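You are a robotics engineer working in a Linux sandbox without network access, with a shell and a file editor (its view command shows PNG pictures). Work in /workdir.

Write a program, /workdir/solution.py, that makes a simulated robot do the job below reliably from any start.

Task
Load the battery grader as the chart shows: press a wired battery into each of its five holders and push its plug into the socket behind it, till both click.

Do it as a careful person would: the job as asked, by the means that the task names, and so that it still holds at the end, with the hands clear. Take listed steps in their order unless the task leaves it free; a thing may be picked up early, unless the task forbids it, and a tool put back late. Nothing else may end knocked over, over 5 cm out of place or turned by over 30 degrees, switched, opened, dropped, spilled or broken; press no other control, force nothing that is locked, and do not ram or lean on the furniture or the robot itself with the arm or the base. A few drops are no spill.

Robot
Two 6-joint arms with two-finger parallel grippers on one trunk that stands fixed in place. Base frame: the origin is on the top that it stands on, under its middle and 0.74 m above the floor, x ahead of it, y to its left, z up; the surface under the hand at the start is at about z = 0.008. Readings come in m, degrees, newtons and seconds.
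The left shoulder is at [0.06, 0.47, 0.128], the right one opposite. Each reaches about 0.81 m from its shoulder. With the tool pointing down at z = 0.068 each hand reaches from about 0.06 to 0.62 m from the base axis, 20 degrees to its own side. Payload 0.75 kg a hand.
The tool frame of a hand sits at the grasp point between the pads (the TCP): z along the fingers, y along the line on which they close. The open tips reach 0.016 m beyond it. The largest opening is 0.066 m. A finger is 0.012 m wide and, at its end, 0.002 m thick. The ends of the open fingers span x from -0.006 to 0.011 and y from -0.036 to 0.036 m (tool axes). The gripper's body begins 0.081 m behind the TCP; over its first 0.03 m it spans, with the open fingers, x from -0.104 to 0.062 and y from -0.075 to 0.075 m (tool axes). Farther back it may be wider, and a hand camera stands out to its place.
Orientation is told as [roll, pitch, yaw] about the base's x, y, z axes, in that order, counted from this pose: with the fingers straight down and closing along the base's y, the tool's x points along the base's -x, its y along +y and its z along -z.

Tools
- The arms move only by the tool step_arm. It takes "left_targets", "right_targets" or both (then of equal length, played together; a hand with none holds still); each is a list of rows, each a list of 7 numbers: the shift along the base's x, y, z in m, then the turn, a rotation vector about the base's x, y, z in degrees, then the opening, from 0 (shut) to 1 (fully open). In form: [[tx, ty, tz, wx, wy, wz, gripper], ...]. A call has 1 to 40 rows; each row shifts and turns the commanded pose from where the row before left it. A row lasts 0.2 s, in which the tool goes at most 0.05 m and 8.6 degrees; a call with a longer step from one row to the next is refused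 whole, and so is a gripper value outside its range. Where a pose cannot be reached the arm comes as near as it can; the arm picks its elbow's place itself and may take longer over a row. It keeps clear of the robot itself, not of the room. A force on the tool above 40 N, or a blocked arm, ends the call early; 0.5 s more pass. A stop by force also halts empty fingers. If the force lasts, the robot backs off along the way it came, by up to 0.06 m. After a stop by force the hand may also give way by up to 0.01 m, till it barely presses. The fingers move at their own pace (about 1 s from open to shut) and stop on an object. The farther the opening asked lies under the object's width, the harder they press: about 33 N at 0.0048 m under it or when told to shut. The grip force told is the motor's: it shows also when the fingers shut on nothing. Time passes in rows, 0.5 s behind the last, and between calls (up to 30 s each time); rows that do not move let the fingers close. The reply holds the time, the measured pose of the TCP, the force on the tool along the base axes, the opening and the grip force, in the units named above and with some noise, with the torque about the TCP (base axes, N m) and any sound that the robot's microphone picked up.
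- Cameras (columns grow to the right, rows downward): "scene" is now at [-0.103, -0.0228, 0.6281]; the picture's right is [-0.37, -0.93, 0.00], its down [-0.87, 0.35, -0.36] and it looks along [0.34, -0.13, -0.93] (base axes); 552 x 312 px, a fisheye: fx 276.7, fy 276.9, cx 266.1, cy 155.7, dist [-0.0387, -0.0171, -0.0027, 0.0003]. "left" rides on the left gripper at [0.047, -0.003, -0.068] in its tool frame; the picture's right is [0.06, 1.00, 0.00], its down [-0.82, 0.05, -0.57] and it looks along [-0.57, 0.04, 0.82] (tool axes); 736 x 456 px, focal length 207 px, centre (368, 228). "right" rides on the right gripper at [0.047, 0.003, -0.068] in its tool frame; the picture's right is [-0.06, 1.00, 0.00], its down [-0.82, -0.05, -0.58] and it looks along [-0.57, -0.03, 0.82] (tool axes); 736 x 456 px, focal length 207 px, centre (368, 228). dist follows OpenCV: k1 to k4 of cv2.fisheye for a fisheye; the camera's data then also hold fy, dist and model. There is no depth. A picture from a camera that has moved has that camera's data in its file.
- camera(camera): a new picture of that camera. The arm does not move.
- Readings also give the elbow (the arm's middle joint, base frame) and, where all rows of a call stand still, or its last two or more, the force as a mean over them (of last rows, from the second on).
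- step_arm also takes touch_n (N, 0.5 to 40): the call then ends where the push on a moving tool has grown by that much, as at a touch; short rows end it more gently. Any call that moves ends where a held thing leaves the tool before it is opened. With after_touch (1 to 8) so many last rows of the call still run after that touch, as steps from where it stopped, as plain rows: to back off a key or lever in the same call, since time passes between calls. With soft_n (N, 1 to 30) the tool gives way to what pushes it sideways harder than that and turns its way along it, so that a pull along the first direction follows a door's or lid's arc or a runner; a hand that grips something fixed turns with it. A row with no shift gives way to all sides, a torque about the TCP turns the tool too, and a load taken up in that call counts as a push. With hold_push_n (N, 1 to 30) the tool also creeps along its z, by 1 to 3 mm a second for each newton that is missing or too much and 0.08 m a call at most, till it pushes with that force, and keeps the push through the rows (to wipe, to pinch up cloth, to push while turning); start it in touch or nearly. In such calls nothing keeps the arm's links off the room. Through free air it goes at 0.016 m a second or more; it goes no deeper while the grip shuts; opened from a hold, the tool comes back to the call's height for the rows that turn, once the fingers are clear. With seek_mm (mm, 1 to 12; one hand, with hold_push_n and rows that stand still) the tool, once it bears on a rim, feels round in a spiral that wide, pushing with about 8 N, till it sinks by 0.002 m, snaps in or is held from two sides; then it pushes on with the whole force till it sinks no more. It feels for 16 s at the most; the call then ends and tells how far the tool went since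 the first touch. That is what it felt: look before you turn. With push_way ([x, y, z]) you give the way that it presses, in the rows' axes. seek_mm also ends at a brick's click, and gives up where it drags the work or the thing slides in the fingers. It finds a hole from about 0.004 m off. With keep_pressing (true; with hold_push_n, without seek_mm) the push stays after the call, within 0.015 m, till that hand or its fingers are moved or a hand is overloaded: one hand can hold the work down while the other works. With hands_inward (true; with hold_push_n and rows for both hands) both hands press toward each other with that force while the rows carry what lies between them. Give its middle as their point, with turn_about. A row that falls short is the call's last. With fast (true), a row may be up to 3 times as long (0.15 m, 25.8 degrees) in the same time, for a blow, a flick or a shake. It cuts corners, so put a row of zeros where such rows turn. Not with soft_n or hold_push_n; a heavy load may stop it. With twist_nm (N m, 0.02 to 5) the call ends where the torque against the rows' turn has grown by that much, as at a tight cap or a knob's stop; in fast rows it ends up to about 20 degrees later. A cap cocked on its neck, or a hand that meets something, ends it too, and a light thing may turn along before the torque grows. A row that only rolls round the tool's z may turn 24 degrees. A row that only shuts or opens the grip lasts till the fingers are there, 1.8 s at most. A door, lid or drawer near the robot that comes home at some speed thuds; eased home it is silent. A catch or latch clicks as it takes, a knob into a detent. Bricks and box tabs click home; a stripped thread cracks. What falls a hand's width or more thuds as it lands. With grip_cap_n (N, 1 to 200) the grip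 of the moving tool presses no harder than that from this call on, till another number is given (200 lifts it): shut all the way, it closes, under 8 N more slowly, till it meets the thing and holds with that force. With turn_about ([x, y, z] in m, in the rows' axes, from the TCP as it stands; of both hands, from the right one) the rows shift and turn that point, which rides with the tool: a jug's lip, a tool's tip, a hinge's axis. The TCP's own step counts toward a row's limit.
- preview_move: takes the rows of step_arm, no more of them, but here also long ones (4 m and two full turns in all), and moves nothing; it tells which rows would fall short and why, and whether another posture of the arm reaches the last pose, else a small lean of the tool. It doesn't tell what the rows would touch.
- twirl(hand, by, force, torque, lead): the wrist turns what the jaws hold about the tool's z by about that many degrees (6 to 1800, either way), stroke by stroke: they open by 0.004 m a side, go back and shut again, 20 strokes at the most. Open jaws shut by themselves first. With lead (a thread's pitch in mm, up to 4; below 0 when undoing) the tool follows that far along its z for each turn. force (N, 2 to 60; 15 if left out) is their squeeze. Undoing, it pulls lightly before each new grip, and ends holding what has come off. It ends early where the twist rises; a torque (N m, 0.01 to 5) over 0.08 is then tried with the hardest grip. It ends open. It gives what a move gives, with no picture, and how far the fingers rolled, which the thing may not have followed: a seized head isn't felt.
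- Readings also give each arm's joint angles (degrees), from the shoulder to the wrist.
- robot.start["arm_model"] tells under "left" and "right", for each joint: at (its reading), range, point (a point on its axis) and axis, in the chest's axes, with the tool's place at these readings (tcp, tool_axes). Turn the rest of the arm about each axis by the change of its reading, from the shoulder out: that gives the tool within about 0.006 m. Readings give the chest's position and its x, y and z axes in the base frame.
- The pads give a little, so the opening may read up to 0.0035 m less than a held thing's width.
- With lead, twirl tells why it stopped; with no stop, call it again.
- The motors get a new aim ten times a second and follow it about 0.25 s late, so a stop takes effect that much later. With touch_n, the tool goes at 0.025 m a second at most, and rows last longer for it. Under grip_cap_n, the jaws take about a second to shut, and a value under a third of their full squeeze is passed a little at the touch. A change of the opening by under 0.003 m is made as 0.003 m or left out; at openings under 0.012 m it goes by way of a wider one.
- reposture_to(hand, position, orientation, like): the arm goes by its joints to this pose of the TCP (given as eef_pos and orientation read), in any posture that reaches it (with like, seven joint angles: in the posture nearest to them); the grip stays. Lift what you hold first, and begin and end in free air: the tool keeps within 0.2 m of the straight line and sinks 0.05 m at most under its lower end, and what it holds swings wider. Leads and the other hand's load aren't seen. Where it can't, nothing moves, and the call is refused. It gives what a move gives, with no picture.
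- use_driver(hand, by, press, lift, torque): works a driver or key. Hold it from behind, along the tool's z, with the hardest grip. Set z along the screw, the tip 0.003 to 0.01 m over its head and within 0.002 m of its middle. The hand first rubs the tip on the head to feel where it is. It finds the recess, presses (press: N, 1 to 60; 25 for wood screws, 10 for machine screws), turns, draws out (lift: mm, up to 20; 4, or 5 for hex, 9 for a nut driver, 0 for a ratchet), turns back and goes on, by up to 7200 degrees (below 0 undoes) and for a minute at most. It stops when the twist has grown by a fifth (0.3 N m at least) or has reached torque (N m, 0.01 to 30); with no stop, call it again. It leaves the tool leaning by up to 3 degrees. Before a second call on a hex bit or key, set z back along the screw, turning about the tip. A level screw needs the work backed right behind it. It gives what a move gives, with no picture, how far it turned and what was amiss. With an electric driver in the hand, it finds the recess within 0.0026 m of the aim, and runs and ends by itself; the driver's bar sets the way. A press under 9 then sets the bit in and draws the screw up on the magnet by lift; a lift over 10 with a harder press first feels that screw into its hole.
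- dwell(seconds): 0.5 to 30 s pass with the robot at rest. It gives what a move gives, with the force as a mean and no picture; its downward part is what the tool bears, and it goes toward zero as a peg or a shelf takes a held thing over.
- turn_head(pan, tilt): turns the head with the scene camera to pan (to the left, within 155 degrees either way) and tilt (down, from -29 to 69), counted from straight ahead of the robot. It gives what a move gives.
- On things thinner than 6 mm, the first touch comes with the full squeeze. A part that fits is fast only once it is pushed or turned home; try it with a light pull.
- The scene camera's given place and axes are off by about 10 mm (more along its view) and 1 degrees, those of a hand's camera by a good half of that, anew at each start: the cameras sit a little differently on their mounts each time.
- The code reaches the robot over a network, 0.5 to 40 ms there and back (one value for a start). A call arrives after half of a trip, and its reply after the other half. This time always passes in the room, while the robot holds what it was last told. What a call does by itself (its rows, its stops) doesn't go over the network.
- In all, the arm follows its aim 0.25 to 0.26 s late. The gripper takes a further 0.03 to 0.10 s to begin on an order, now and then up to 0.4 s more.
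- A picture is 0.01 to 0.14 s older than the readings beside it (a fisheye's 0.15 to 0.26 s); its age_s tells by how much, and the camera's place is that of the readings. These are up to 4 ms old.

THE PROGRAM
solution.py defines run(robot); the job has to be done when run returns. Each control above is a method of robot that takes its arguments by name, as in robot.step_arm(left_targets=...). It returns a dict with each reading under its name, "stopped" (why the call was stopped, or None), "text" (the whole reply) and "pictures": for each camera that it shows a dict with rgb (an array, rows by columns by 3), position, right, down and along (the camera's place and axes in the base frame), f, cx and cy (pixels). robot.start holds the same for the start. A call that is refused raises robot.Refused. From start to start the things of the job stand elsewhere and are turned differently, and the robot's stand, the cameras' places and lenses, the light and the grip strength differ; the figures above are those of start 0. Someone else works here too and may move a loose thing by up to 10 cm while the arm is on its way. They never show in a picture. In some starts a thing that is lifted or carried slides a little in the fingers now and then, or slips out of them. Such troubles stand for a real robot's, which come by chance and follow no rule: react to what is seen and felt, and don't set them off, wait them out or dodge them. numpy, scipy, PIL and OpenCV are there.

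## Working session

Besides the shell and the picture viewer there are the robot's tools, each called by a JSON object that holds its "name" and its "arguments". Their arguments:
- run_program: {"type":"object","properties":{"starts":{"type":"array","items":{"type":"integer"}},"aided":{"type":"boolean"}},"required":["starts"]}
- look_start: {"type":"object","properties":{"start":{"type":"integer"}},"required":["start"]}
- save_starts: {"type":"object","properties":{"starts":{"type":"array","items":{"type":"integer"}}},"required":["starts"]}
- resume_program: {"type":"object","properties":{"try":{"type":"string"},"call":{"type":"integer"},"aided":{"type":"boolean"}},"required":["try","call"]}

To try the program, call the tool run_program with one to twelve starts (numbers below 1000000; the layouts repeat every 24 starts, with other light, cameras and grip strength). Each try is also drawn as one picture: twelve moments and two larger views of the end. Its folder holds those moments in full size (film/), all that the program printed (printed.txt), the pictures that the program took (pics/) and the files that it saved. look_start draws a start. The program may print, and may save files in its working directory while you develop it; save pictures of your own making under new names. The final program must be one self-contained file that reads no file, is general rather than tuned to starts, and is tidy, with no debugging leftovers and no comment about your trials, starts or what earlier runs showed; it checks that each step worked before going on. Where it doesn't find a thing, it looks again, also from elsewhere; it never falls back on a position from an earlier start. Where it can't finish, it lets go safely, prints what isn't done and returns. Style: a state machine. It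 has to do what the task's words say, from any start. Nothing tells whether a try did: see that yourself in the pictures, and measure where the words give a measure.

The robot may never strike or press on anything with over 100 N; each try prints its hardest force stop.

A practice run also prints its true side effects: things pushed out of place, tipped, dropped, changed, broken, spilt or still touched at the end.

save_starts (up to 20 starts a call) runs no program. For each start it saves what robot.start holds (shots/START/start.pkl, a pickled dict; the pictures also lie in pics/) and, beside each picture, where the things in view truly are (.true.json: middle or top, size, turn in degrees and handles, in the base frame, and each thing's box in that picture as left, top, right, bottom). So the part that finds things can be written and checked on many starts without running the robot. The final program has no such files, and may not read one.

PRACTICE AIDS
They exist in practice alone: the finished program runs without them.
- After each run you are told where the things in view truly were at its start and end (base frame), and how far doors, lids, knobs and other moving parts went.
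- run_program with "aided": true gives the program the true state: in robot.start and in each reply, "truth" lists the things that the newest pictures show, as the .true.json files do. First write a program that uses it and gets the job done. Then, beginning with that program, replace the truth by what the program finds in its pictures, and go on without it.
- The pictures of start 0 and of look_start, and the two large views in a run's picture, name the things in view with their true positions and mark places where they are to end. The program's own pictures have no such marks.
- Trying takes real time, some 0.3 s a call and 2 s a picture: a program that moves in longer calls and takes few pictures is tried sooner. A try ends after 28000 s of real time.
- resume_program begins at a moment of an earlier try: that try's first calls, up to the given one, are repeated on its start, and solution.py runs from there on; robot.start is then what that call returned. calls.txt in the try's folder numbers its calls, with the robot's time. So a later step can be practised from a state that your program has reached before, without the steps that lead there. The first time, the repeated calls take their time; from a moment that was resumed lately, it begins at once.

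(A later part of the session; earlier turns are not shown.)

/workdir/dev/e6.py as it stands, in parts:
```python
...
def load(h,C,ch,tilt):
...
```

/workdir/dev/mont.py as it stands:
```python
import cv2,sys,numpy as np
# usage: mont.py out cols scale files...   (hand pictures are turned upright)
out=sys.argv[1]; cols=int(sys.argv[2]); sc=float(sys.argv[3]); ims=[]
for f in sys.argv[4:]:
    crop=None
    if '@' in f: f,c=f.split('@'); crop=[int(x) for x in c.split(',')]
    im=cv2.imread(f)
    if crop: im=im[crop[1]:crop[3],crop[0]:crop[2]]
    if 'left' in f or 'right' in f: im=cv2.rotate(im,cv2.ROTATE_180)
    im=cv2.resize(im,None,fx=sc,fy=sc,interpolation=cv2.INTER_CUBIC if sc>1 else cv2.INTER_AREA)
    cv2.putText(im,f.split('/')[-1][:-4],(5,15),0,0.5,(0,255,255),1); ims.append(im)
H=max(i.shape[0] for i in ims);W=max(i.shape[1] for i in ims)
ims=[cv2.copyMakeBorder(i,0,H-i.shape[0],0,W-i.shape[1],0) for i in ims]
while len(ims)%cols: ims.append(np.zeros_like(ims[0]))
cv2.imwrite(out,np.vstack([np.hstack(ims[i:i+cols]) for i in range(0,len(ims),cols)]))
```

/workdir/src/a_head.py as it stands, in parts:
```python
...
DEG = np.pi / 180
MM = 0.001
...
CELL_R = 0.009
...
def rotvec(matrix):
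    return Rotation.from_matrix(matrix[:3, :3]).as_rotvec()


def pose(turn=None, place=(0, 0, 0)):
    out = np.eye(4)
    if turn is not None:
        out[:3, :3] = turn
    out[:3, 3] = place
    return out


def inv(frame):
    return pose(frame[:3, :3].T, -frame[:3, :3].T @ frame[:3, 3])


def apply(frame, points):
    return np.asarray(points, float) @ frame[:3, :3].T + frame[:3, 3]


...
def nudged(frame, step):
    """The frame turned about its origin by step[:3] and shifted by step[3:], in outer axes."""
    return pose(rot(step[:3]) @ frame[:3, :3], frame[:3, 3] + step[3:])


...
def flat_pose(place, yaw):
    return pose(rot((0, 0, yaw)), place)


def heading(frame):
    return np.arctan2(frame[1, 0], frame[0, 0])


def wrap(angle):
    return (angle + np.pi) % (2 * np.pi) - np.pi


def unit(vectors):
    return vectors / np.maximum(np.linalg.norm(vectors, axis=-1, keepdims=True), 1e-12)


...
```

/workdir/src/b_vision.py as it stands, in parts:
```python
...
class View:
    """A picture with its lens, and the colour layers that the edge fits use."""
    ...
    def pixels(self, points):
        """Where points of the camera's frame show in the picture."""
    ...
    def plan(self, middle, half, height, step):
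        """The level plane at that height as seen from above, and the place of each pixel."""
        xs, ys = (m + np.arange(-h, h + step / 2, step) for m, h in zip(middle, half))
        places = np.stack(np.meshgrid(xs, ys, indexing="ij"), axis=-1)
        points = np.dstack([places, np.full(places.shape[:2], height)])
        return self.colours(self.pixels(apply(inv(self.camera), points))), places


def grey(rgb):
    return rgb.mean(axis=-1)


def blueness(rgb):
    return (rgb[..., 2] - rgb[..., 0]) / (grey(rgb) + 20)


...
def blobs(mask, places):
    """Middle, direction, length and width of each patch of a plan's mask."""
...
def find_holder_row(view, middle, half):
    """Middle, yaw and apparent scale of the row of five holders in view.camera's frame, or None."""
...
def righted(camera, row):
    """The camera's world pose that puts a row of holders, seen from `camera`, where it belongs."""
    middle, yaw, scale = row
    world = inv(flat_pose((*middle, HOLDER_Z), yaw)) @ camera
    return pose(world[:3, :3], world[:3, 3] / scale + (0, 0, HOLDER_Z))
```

{"name": "run_program", "arguments": {"starts": [1]}}

```text
start 1: the program ran to its end; ended at 90 s after 74 calls; force stops 0; side effects: none; picture: runs/016_start1/film.png
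truly, at the start (base frame, m): red battery lead middle [0.389, 0.429, 0.003]; wired battery middle [0.289, 0.429, 0.009], turned -94.0 degrees; white lead plug middle [0.468, 0.416, 0.004], turned -94.0 degrees; red battery lead middle [0.316, 0.286, 0.003]; wired battery middle [0.22, 0.314, 0.009], turned -101.0 degrees; white lead plug middle [0.396, 0.279, 0.004], turned -101.0 degrees; red battery lead middle [0.411, 0.225, 0.003]; wired battery middle [0.312, 0.21, 0.009], turned -86.0 degrees; white lead plug middle [0.491, 0.223, 0.004], turned -86.0 degrees; red battery lead middle [0.284, -0.231, 0.008]; wired battery middle [0.274, -0.221, 0.009], turned 53.0 degrees; white lead plug middle [0.359, -0.251, 0.004], turned -95.0 degrees; red battery lead middle [0.306, -0.394, 0.003]; wired battery middle [0.22, -0.444, 0.009], turned -65.0 degrees; white lead plug middle [0.382, -0.368, 0.004], turned -65.0 degrees; loading chart middle [0.656, -0.015, 0.133], turned -89.0 degrees
truly, at the end (base frame, m): wired battery middle [0.289, 0.429, 0.009], turned -94.0 degrees; wired battery middle [0.22, 0.314, 0.009], turned -101.0 degrees; wired battery middle [0.312, 0.21, 0.009], turned -86.0 degrees; red battery lead middle [0.354, -0.263, 0.015]; wired battery middle [0.278, -0.285, 0.01], turned -95.0 degrees; white lead plug middle [0.39, -0.242, 0.01], turned 1.0 degrees; red battery lead middle [0.333, -0.39, 0.003]; wired battery middle [0.242, -0.435, 0.01], turned -73.0 degrees; white lead plug middle [0.406, -0.353, 0.004], turned -55.0 degrees; loading chart middle [0.656, -0.015, 0.133], turned -89.0 degrees
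mount True
mount True
True
(array([-0.0017, -0.0026]), np.float64(-0.062042392759828854), np.float64(1.0170711301833115)) True
True 201 [-0.4564 -0.0195  0.2606] [-0.903   0.0776 -0.0999] [-0.0138 -0.0774  0.0049  0.2495  1.7933 -2.331 ]
True 159 [0.0669 0.0226 0.0463] [ 0.1138  0.0383 -0.0918] [-0.0161 -0.0693 -0.0023  0.2645  1.7616 -2.415 ]
True 105 [-0.2033 -0.0573 -0.0811] [-0.2325  0.0359 -0.2269] [-0.0251 -0.0353 -0.0378  0.3043  1.7898 -2.6421]
(array([ 0.0524, -0.3375]), np.float64(-2.7207645429727743), np.float64(0.02244885055846695), np.float64(0.011109386106416989))
25 True
25 True
70 True
115 True
160 True
-20 True
-65 True
-110 True
(array([ 0.0295, -0.2207]), np.float64(3.034860080705093), np.float64(0.021506841260938908), np.float64(0.011154421259274648))
 right tip [ 0.0259 -0.2194  0.0033] rot [ -1.2096 -30.3374  -4.7589] F [ 0.  -0.9  3.1] w 0.011 g 28.1 t 60.6 []
 right tip [ 0.0258 -0.2332  0.0331] rot [ -1.2816 -29.4655  -5.0208] F [ 0.3  0.3 -1.5] w 0.011 g 27.7 t 66.4 []
 right tip [-0.0029 -0.2527  0.0869] rot [ -1.1575 -30.4395  -5.5833] F [ 0.3  2.5 -0.5] w 0.011 g 28.1 t 68.5 []
 right tip [-0.0342 -0.2603  0.1433] rot [ -1.0876 -30.061   -4.3928] F [-0.5 -0.  -2. ] w 0.011 g 28.0 t 70.5 []
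 right tip [-0.0528 -0.2586  0.2035] rot [ -1.6992 -30.5396  -5.2979] F [ 0.2 -0.3 -1.7] w 0.011 g 28.2 t 72.5 []
 right tip [-0.0538 -0.2594  0.2435] rot [ -0.9212 -29.9208  -4.8047] F [-1.3  0.3 -2.1] w 0.011 g 27.6 t 74.1 []
```

```bash
cd /workdir; ls runs/016_start1/pics | grep png | tr '\n' ' '
```

```text
000_left.png 000_right.png 000_scene.png 005_right.png 008_right.png 010_right.png 012_right.png 017_scene.png 020_right.png 022_right.png 025_right.png 027_right.png 029_right.png 032_right.png 035_right.png 037_right.png 039_right.png 045_right.png 047_right.png 051_right.png 054_right.png 056_left.png 059_right.png 060_left.png 062_right.png 063_left.png 065_right.png 066_left.png 069_right.png 070_left.png 072_right.png 073_left.png 076_left.png 083_left.png 087_right.png 088_left.png 
```

```bash
cd /workdir && P=runs/016_start1/pics; C=@308,160,428,280; python3 dev/mont.py /tmp/m.png 4 3.2 $P/022_right.png$C $P/025_right.png$C $P/027_right.png$C $P/029_right.png$C $P/032_right.png$C $P/035_right.png$C $P/037_right.png$C $P/039_right.png$C $P/047_right.png$C $P/051_right.png$C $P/054_right.png$C $P/065_right.png$C; C=@218,80,518,456;  python3 dev/mont.py /tmp/m2.png 5 1 $P/056_left.png$C $P/060_left.png$C $P/063_left.png$C $P/066_left.png$C $P/070_left.png$C $P/073_left.png$C $P/076_left.png$C $P/083_left.png$C $P/087_right.png@218,40,518,416 $P/088_left.png$C
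```

```text
(no output)
```

View /tmp/m.png

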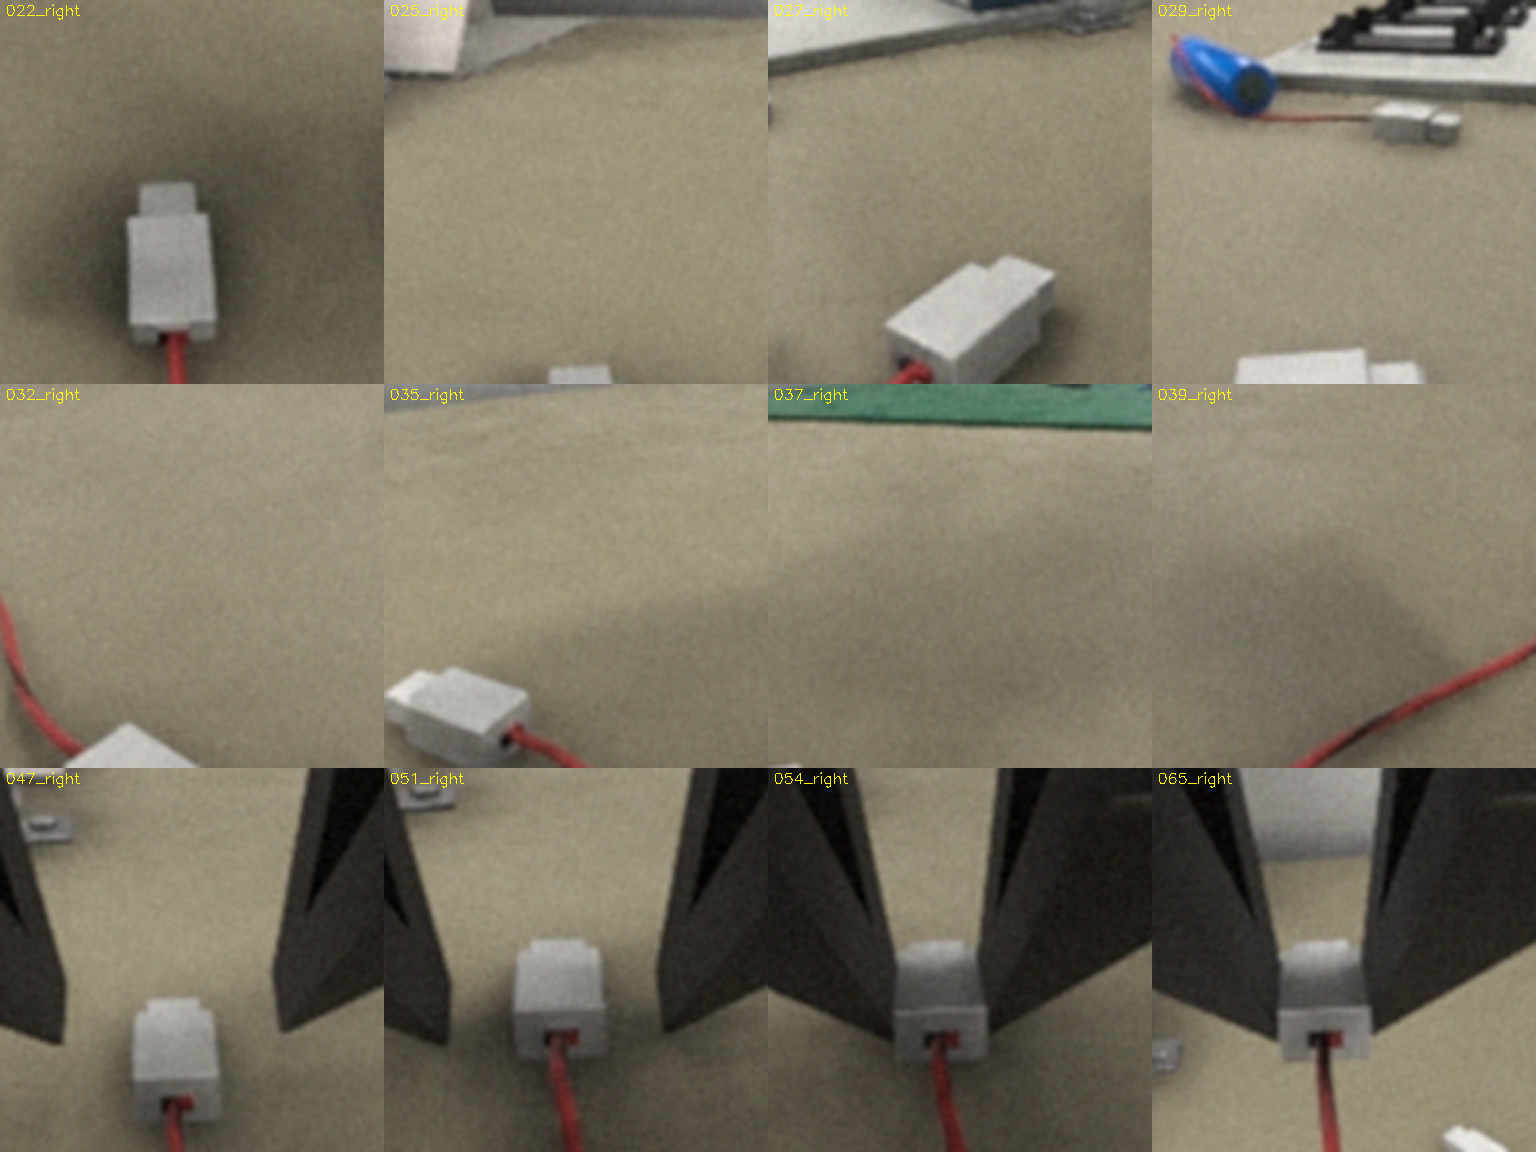

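View /tmp/m2.png

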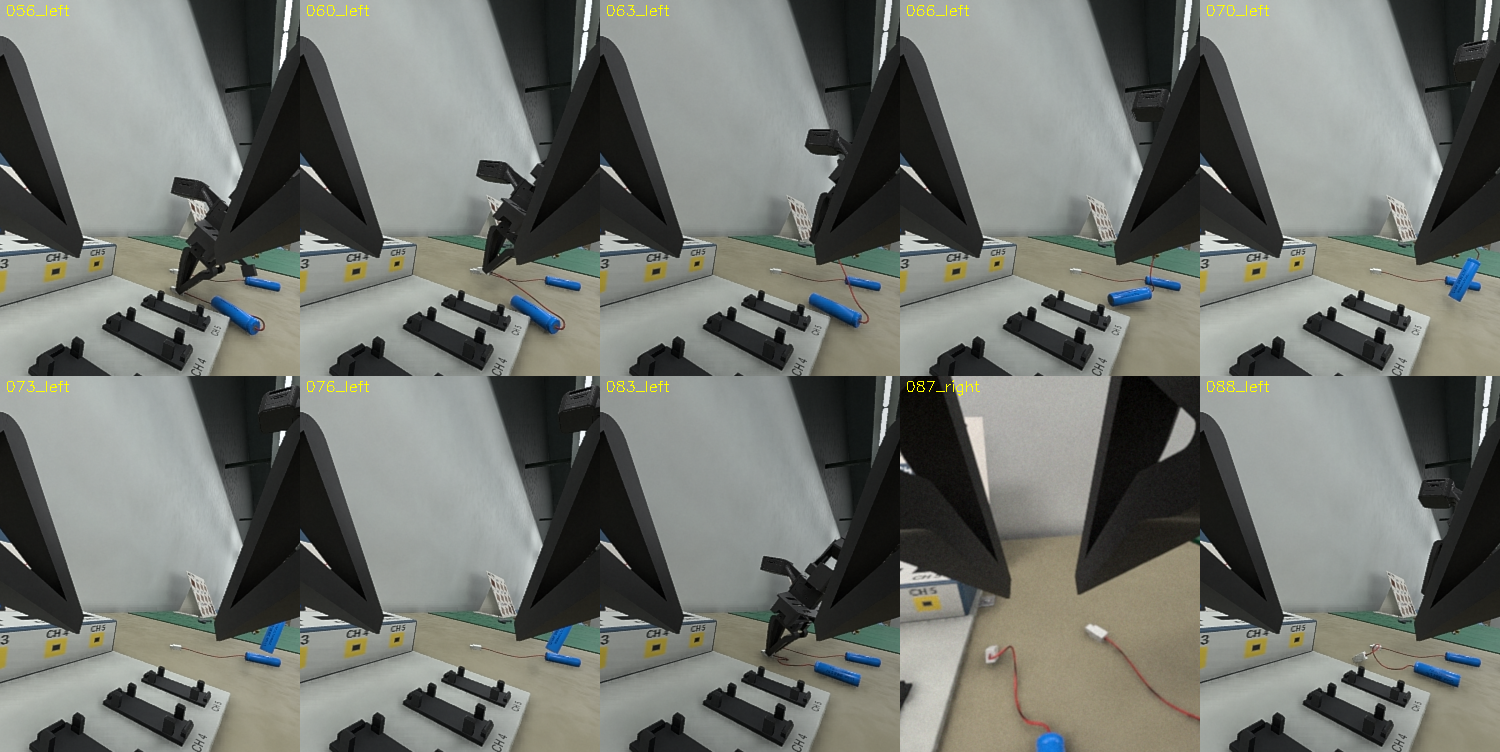

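```bash
cd /workdir && cat > dev/lib.py <<'E'
import pickle,sys,time,glob
exec(''.join(open(f).read() for f in sorted(glob.glob('/workdir/src/[a-c]*.py'))))
np.set_printoptions(suppress=True,precision=3,linewidth=190)
def mkview(t):
    v=View.__new__(View); v.camera=t[0]; v.rgb=t[1].astype(np.float32); v.focal=t[2]; v.centre=t[3]; v.fisheye=None
    v.smooth=cv2.GaussianBlur(v.rgb,(0,0),0.7); v.tool=t[4]; v.width=t[5]; return v
def crop(v,c,r,sc,lines=(),gain=1.0):
    c=np.round(c).astype(int); M=np.array([[sc,0,-(c[0]-r)*sc],[0,sc,-(c[1]-r)*sc]],float)
    im=cv2.warpAffine(np.clip(v.rgb*gain,0,255).astype(np.uint8)[...,::-1],M,(int(2*r*sc),int(2*r*sc)),flags=cv2.INTER_CUBIC)
    for a,b,col in lines:
        a,b=[tuple(np.round((M[:,:2]@p+M[:,2])*8).astype(int).tolist()) for p in (a,b)]
        cv2.line(im,a,b,col,1,cv2.LINE_AA,3)
    return np.ascontiguousarray(im[::-1,::-1])
def sheet(ims,cols,out='/tmp/m.png'):
    ims=list(ims)
    while len(ims)%cols: ims.append(np.zeros_like(ims[0]))
    cv2.imwrite(out,np.vstack([np.hstack(ims[i:i+cols]) for i in range(0,len(ims),cols)]))
E
cat > dev/p1.py <<'E'
exec(open('/workdir/dev/lib.py').read())
from scipy.optimize import minimize
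V=[mkview(t) for t in pickle.load(open('runs/016_start1/views.pkl','rb'))]
def box_edges(x0,x1,w,h,eye):
    lo=np.array([x0,-w/2,-h/2]); hi=np.array([x1,w/2,h/2]); out=[]
    for a in range(3):
        b,c=[k for k in range(3) if k!=a]
        for sb in (0,1):
            for sc in (0,1):
                p=lo.copy(); p[b]=(lo,hi)[sb][b]; p[c]=(lo,hi)[sc][c]; q=p.copy(); q[a]=hi[a]
                if (eye[b]-p[b])*(2*sb-1)>0 or (eye[c]-p[c])*(2*sc-1)>0: out.append((p,q))
    return out
def hidden(P,eye,x0,x1,w,h):
    lo=np.array([x0,-w/2,-h/2])+1e-5; hi=np.array([x1,w/2,h/2])-1e-5; d=eye-P
    t0=(lo-P)/d; t1=(hi-P)/d
    return np.maximum(np.minimum(t0,t1).max(1),0)<np.maximum(t0,t1).min(1)
def segs(v,P,dim):
    L,W,H,l,w,hh=dim; eye=apply(inv(P),v.camera[:3,3]); out=[]
    for own,other in (((0,L,W,H),(L,L+l,w,hh)),((L,L+l,w,hh),(0,L,W,H))):
        for p,q in box_edges(*own,eye):
            pts=p+np.linspace(0.1,0.9,9)[:,None]*(q-p); ok=~hidden(pts,eye,*other)
            out.append((pts[ok],q-p))
    return out
def score(v,P,dim):
    S=inv(v.camera)@P; tot=0
    for pts,d in segs(v,P,dim):
        if not len(pts): continue
        a=v.pixels(apply(S,pts)); t=unit(v.pixels(apply(S,pts+0.01*d))-a); n=t[:,::-1]*(1,-1)
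        f=lambda x: ndimage.map_coordinates(v.b,x[:,::-1].T,order=3,prefilter=False)
        tot+=np.sqrt(np.abs((f(a+0.5*n)-f(a-0.5*n))).mean()+1)*len(pts)
    return tot
idx=[1,2,3,4,5,6,7,8]; dim=np.array([16,12,8,7,8,5])*MM; poses={}
for i in idx:
    v=V[i]; v.b=ndimage.spline_filter(v.smooth[...,2])
    rgb,places=v.plan((0.055,-0.335),(0.04,0.04),0.006,0.5*MM); m=rgb[...,2]>np.median(rgb[...,2])*1.35
    b=max(blobs(m,places),key=lambda b:b[2]*b[3]); best=None
    for yaw in (15,25,35):
        P0=flat_pose((*b[0],0.004),yaw*DEG)@pose(None,(-0.011,0,0))
        mk=lambda x:nudged(P0,np.r_[x[0]*DEG,x[1]*DEG,x[2]*3*DEG,x[3:6]*MM])
        r=minimize(lambda x:-score(v,mk(x),dim)+x[0]**2+x[1]**2,np.zeros(6),method='Powell',options=dict(xtol=0.02,ftol=1e-3))
        if best is None or r.fun<best[0]: best=r.fun,mk(r.x)
    poses[i]=best[1]; print(i,best[0],best[1][:3,3],rotvec(best[1])/DEG)
ims=[]
for i in idx:
    v=V[i]; P=poses[i]; S=inv(v.camera)@P; c=v.pixels(apply(S,(0.011,0,0)))
    lines=[(*v.pixels(apply(S,pts[[0,-1]])),(0,255,0)) for pts,d in segs(v,P,dim) if len(pts)]
    ims.append(crop(v,c,38,5,lines))
sheet(ims,4); pickle.dump(poses,open('/tmp/poses.pkl','wb'))
E
python3 dev/p1.py
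```

```text
1 -527.9253417030311 [ 0.044 -0.342  0.004] [ 2.521  4.468 26.819]
2 -442.8441283402487 [ 0.044 -0.342  0.002] [-2.164 -3.095 21.975]
3 -483.0520479833756 [ 0.043 -0.342  0.004] [ 0.476 -1.368 23.014]
4 -594.320160920661 [ 0.043 -0.34   0.004] [ 0.753 -3.724 18.698]
5 -624.8982714451117 [ 0.043 -0.342  0.004] [-0.034  2.702 26.505]
6 -473.49705761743826 [ 0.067 -0.33   0.004] [-0.708 -0.868 35.925]
7 -601.9159461634879 [ 0.066 -0.33   0.005] [-0.201 -2.081 38.046]
8 -653.9759160275364 [ 0.067 -0.329  0.005] [-0.723  1.704 34.235]
```

View /tmp/m.png

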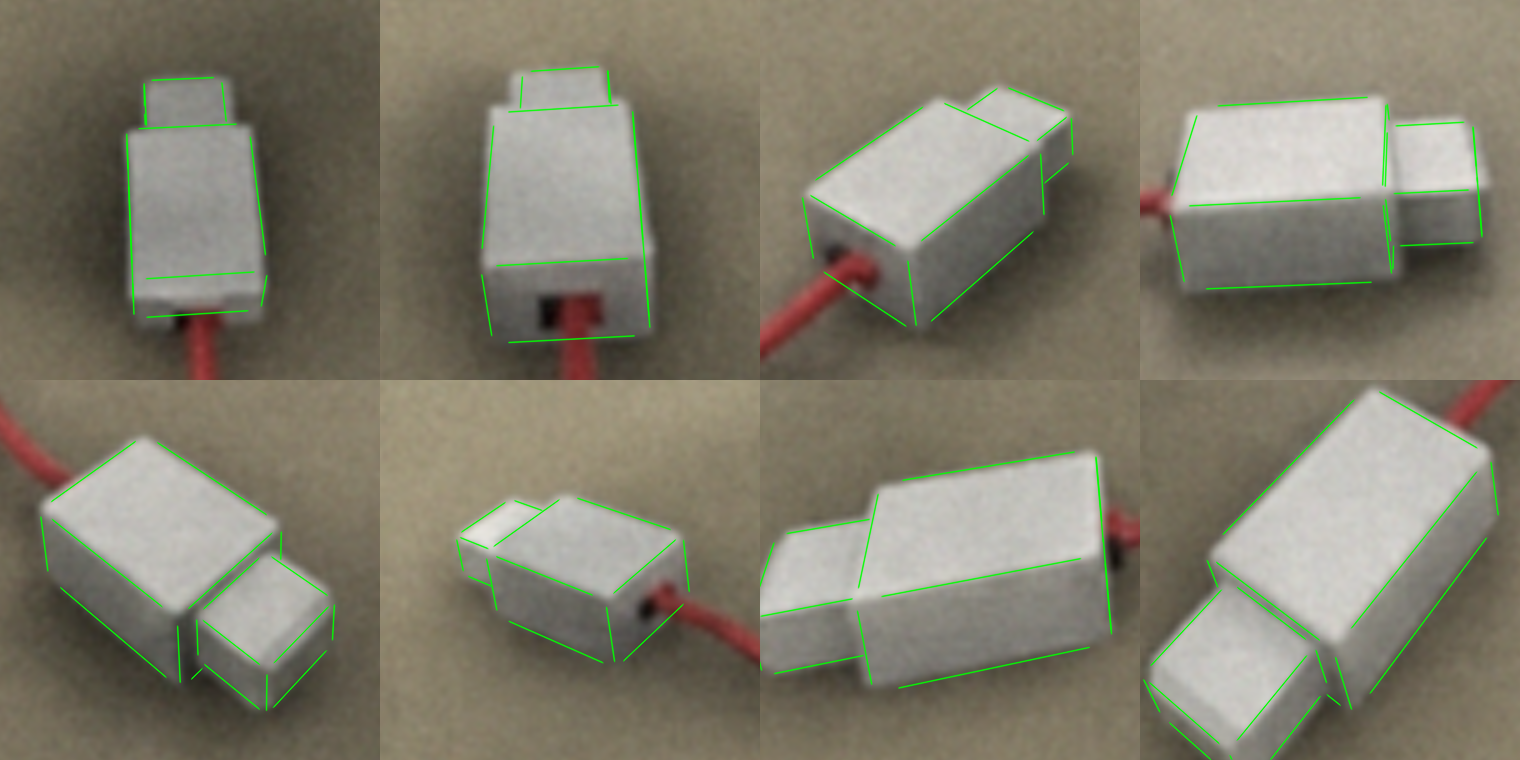

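```bash
cd /workdir && sed -n '1,/^idx=/p' dev/p1.py > dev/p2.py && cat >> dev/p2.py <<'E'
poses=pickle.load(open('/tmp/poses.pkl','rb'))
for i in idx: V[i].b=ndimage.spline_filter(V[i].smooth[...,2])
yaws={i:(24.5 if i<6 else 35.5)*DEG for i in idx}
poses={i:flat_pose(poses[i][:3,3],yaws[i]) for i in idx}
dim=np.array([16.3,12,8,7.3,8.8,5.2])*MM
for it in range(5):
    for i in idx:
        P0=poses[i]; mk=lambda x:nudged(P0,np.r_[0,0,x[0]*DEG,x[1:4]*MM])
        r=minimize(lambda x:-score(V[i],mk(x),dim),np.zeros(4),method='Nelder-Mead',options=dict(xatol=0.01,fatol=0.01,initial_simplex=np.vstack([np.zeros(4),0.5*np.eye(4)]))); poses[i]=mk(r.x)
    r=minimize(lambda x:-sum(score(V[i],poses[i],dim+x*MM*(1,0,1,1,1,1)) for i in idx),np.zeros(6),method='Nelder-Mead',options=dict(xatol=0.01,fatol=0.01,initial_simplex=np.vstack([np.zeros(6),0.3*np.eye(6)])))
    dim=dim+r.x*MM*(1,0,1,1,1,1); print(dim/MM,r.fun)
for i in idx: print(poses[i][:3,3]/MM,heading(poses[i])/DEG)
ims=[]
for i in (1,4,5,8):
    v=V[i]; P=poses[i]; S=inv(v.camera)@P; c=v.pixels(apply(S,(0.018,0,0)))
    lines=[(*v.pixels(apply(S,pts[[0,-1]])),(0,255,0)) for pts,d in segs(v,P,dim) if len(pts)]
    ims.append(crop(v,c,24,8,lines,1.2))
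for i in (1,4,5,8):
    v=V[i]; P=poses[i]; S=inv(v.camera)@P; c=v.pixels(apply(S,(0.018,0,0))); ims.append(crop(v,c,24,8,(),1.2))
sheet(ims,4)
E
python3 dev/p2.py
```

```text
[16.571 12.     7.957  7.028  8.624  4.861] -4168.224209273394
[16.625 12.     7.865  6.963  8.586  4.834] -4200.613199277342
[16.649 12.     7.818  6.94   8.594  4.827] -4203.97114952595
[16.664 12.     7.799  6.932  8.598  4.823] -4204.783552870065
[16.674 12.     7.793  6.932  8.6    4.818] -4205.143537087377
[  42.486 -342.191    4.239] 25.042931068567395
[  42.821 -343.106    4.27 ] 24.970632554488777
[  43.158 -342.343    4.271] 26.452081836873482
[  42.759 -341.655    4.24 ] 24.901825403261014
[  42.597 -341.778    4.214] 25.15256688053108
[  67.297 -330.331    3.657] 34.97667499404616
[  66.49  -330.626    4.186] 36.48897079716403
[  66.77  -329.912    4.197] 34.84674395747611
```

View /tmp/m.png

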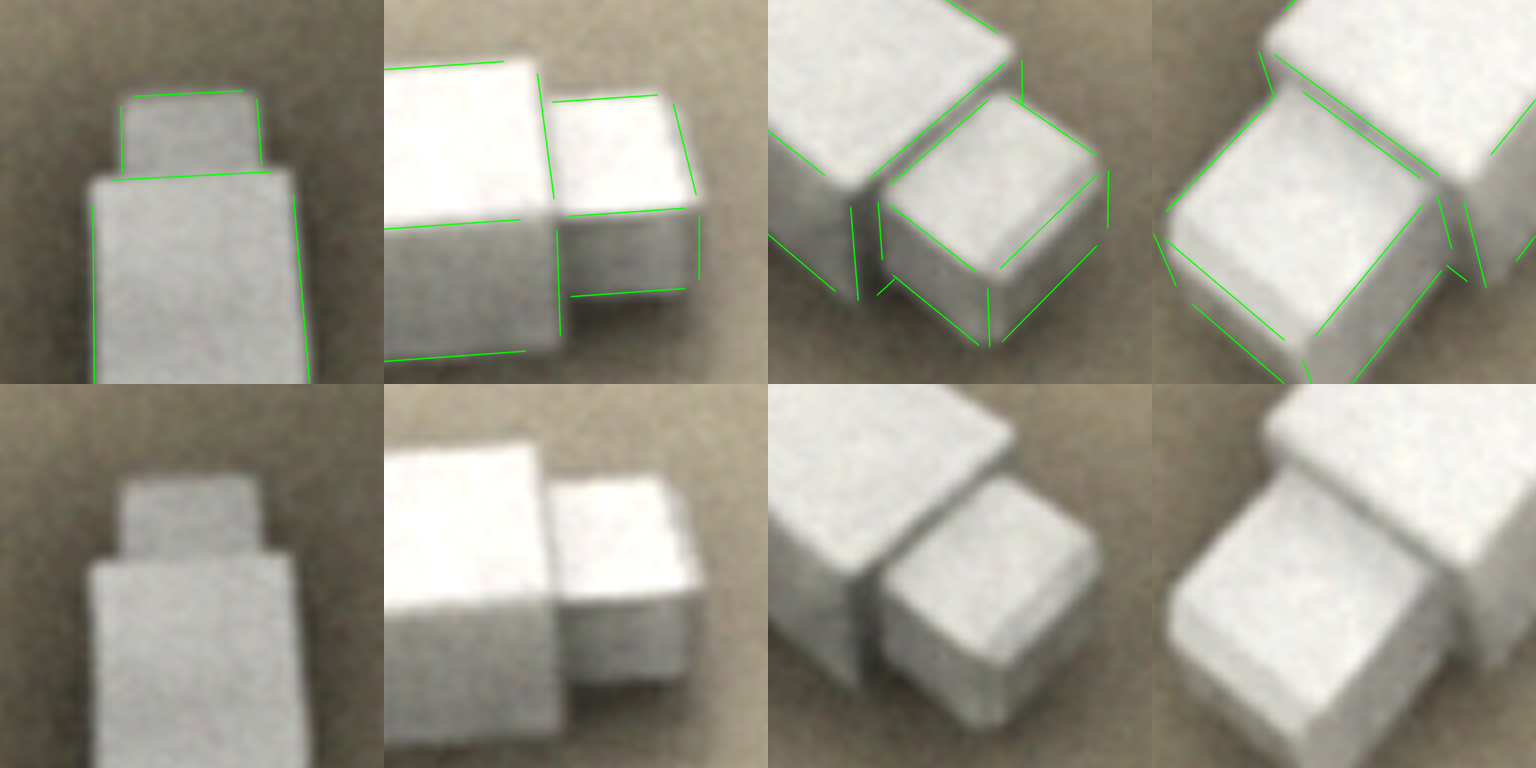

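```bash
cd /workdir && cat > dev/t3.py <<'E'
exec(open('/workdir/dev/lib.py').read())
import json
def wire(v):
    rgb=v.smooth; r=(rgb[...,0]-rgb[...,1]*0.8-rgb[...,2]*0.2)/(grey(rgb)+20)
    k=cv2.getStructuringElement(cv2.MORPH_ELLIPSE,(7,7))
    return r-cv2.medianBlur(r,5) if 0 else r-ndimage.median_filter(r,7)
def lead_run(v,W,C):
    xs=np.arange(0.040,0.158,0.002); ys=np.arange(-0.05,0.0501,0.001)
    P=np.stack(np.meshgrid(xs,ys,[-0.005],indexing='ij'),-1)[:,:,0]
    px=v.pixels(apply(inv(v.camera)@C,P)).astype(np.float32)
    red=np.clip(cv2.remap(W,px[...,0],px[...,1],cv2.INTER_LINEAR),0,0.06)/0.06
    tot=np.where(np.abs(ys)<0.005,0,-99.)
    for row in red: tot=ndimage.maximum_filter1d(tot,5)+row
    return tot.max()/len(xs),ys[tot.argmax()]
ims=[]
for s in range(24):
    st=pickle.load(open(f'shots/{s}/start.pkl','rb')); v=View(st['pictures']['scene']); v.camera=v.told
    row=find_holder_row(v,(0.28,0),(0.3,0.4)); v.camera=righted(v.camera,row); W=wire(v)
    T=[t for t in json.load(open(f'shots/{s}/pics/000_scene.true.json'))['things'] if t['name']=='wired battery']
    rgb,places=v.plan((-0.1,0),(0.28,0.62),CELL_R,2*MM)
    out=[]
    for b in blobs(blueness(rgb)>0.55,places):
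        if not 0.04<b[2]<0.1: continue
        t=min(T,key=lambda t:np.linalg.norm(np.array(t['centre'][:2])-row[0]-b[0])); d=np.linalg.norm(np.array(t['centre'][:2])-row[0]-b[0])
        if d>0.04: out.append('extra'+str(b[0])); continue
        yaw=b[1] if abs(wrap(b[1]-(t['yaw']+90)*DEG))<np.pi/2 else b[1]+np.pi
        a=[lead_run(v,W,flat_pose((*b[0],CELL_R),yaw+k)) for k in (0,np.pi)]
        out.append('%4d: %.2f/%.2f (%3d)'%(t['yaw']+90,a[0][0],a[1][0],a[0][1]/MM))
    print(s,len(T),' | '.join(out))
    if s in (1,2,9,13,14,20,22,21): ims.append(np.clip(W/0.12*255,0,255).astype(np.uint8))
sheet(ims,3)
E
python3 dev/t3.py
```

```text
0 5   18: 0.89/0.07 ( -2) |  -35: 0.75/0.05 (  3) |   -9: 0.89/0.06 ( -9) |  -11: 0.79/0.06 ( -7) |    5: 0.52/0.48 (  6)
1 5  -11: 0.72/0.04 ( -2) |   25: 0.57/0.08 (  3) |  143: 0.05/0.26 ( -1) |   -4: 0.60/0.04 ( -8) |    4: 0.70/0.04 ( -4)
2 5  -16: 0.73/0.04 ( -3) |   -6: 0.71/0.07 (-10) |   82: 0.07/0.03 (-12) |  -13: 0.75/0.04 ( -4) |    4: 0.59/0.04 (  6)
3 5   16: 0.75/0.00 ( -2) |   17: 0.73/0.01 (-10) |  -13: 0.60/0.03 ( -6) |  -25: 0.64/0.04 (  2) |  -28: 0.56/0.03 ( -4)
4 5  -28: 0.57/0.04 ( -1) |   18: 0.64/0.09 (  3) |  -31: 0.66/0.06 ( -5) |  -19: 0.66/0.04 ( -4) |    4: 0.63/0.14 ( -5)
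5 5  -24: 0.61/0.04 (  0) |    5: 0.47/0.10 (  3) |   37: 0.66/0.04 (  0) |   -4: 0.62/0.04 ( -5) |    7: 0.58/0.04 ( -4)
6 5  -31: 0.54/0.07 (  1) |    0: 0.58/0.08 ( -7) |  -32: 0.53/0.11 (  0) |  -32: 0.71/0.17 (  0) |   24: 0.49/0.05 ( -2)
7 5   -5: 0.76/0.02 (-34) |   -4: 0.83/0.04 ( -2) |  185: 0.15/0.08 (-13) |   -7: 0.62/0.04 ( -4) |    4: 0.57/0.09 (  1)
8 5   -4: 0.77/0.04 ( -5) |  -26: 0.57/0.04 ( 14) |   14: 0.67/0.06 ( -4) |   16: 0.70/0.03 ( -3) |   -9: 0.66/0.34 (  5)
9 5  -22: 0.76/0.04 (  0) |   98: 0.09/0.03 (  7) |   19: 0.69/0.36 ( -5) |  -15: 0.73/0.04 (-30) |   37: 0.34/0.03 (  2)
10 5   -4: 0.60/0.07 ( -4) |    1: 0.68/0.03 ( -5) |  -13: 0.58/0.03 ( -1) |  -24: 0.67/0.03 ( 14) |    0: 0.55/0.03 (  9)
11 5    3: 0.81/0.02 ( -1) |   -2: 0.88/0.02 ( -2) |    9: 0.87/0.03 ( -2) |  -36: 0.67/0.04 (  1) |  -35: 0.52/0.06 (  2)
12 5   20: 0.66/0.00 ( -1) |   22: 0.63/0.12 (  1) |    0: 0.61/0.05 ( -6) |  135: 0.04/0.31 ( -4) |    4: 0.67/0.04 ( -2)
13 5   -9: 0.76/0.05 (  1) |  -58: 0.25/0.05 (  2) |   23: 0.75/0.12 (  1) |    5: 0.80/0.04 ( -3) |  191: 0.21/0.07 ( -8)
14 5   -6: 0.56/0.00 (  8) |   25: 0.77/0.12 (  0) |  -25: 0.83/0.03 ( -1) |  -12: 0.44/0.35 ( 17) |   15: 0.41/0.06 (-18)
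15 5   24: 0.87/0.05 ( -3) |  -12: 0.62/0.05 (  1) |    3: 0.76/0.05 ( 27) |    1: 0.73/0.28 ( -4) |  -18: 0.48/0.46 (  5)
16 5   14: 0.77/0.08 ( -3) |   -1: 0.55/0.21 (  2) |   -1: 0.63/0.08 (  2) |  100: 0.19/0.11 (-20) |  -30: 0.63/0.53 ( -7)
17 5   34: 0.69/0.08 ( -2) |    8: 0.57/0.08 (  4) |  -25: 0.73/0.07 ( -7) |  -12: 0.50/0.09 (  4) |   -6: 0.52/0.06 (  6)
18 5   -5: 0.82/0.12 (  0) |   18: 0.80/0.11 ( -6) |   10: 0.70/0.14 (  1) |  -16: 0.80/0.14 ( 34) |   31: 0.74/0.10 ( -2)
19 5  -11: 0.72/0.08 (  2) |    3: 0.72/0.08 ( -7) |   15: 0.69/0.07 ( -3) |   29: 0.63/0.10 (  3) |   19: 0.67/0.16 ( -8)
20 5    2: 0.86/0.07 ( -3) |  -32: 0.25/0.08 ( 37) |  -30: 0.26/0.06 ( 46) |   -8: 0.69/0.10 (  4) |  -13: 0.72/0.07 ( -7)
21 5   16: 0.77/0.07 ( -9) |  -24: 0.81/0.07 (  0) |   18: 0.79/0.07 (  2) |  -17: 0.75/0.08 ( -2) |    2: 0.90/0.07 (  0)
22 5   15: 0.82/0.08 ( -3) |    7: 0.38/0.11 (  5) |   -9: 0.62/0.21 ( -2) |   42: 0.26/0.10 ( -1) |   17: 0.60/0.09 ( -2)
23 5   -9: 0.85/0.04 (  1) |   -2: 0.81/0.07 (  3) |  -20: 0.71/0.04 ( -3) |  -14: 0.63/0.04 ( -3) |   28: 0.71/0.05 (  1)
```

View /tmp/m.png

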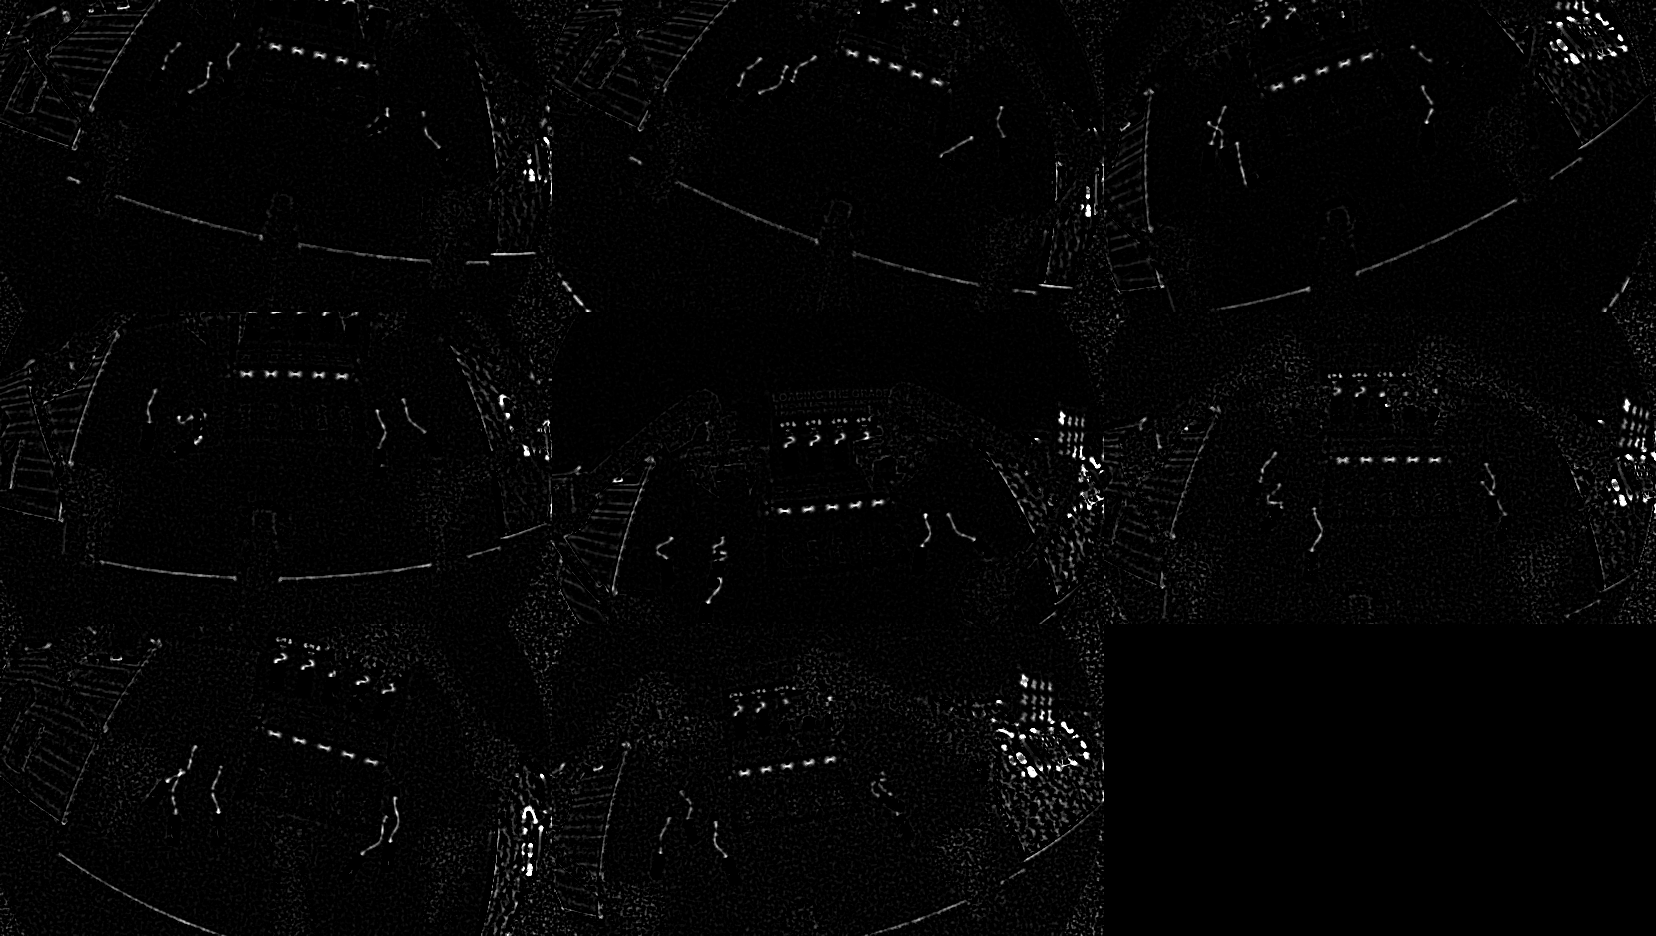

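```bash
cd /workdir && cat > /tmp/k.py <<'E'
exec(open('/workdir/dev/lib.py').read())
P=pickle.load(open('runs/010_start1/press.pkl','rb'))
for aim,q,F,M,J in P:
    print('lag',(aim-q)/DEG,'tau',-J.T@np.r_[M,F])
L=np.array([a-q for a,q,F,M,J in P]); T=np.array([-J.T@np.r_[M,F] for a,q,F,M,J in P])
print([np.polyfit(L[:,j],T[:,j],1)[0].round(1) for j in range(6)])
E
python3 /tmp/k.py
```

```text
lag [-0.036  0.235  0.251 -0.572  0.72   0.814] tau [-0.353  0.991  0.555  0.01   0.035  0.06 ]
lag [ 0.853  0.504  0.617 -0.849  0.022  1.392] tau [ 0.202  3.602  1.836  0.325 -0.199 -0.102]
lag [ 0.737  0.987  0.545 -0.643 -0.175  1.345] tau [ 0.125  6.275  2.196  0.375 -1.029 -0.048]
lag [-0.219  1.672  0.69  -0.701 -0.833  1.542] tau [-0.697  8.25   1.811  0.312 -1.842  0.081]
lag [-0.221  2.332  0.896 -0.982 -1.552  1.799] tau [-1.014 11.693  2.211  0.341 -2.915  0.102]
lag [-0.05   2.255  0.878 -0.844 -1.308  1.457] tau [-0.288 11.212  2.187  0.362 -2.691 -0.096]
[np.float64(49.8), np.float64(269.0), np.float64(129.4), np.float64(-30.5), np.float64(81.0), np.float64(1.6)]
```

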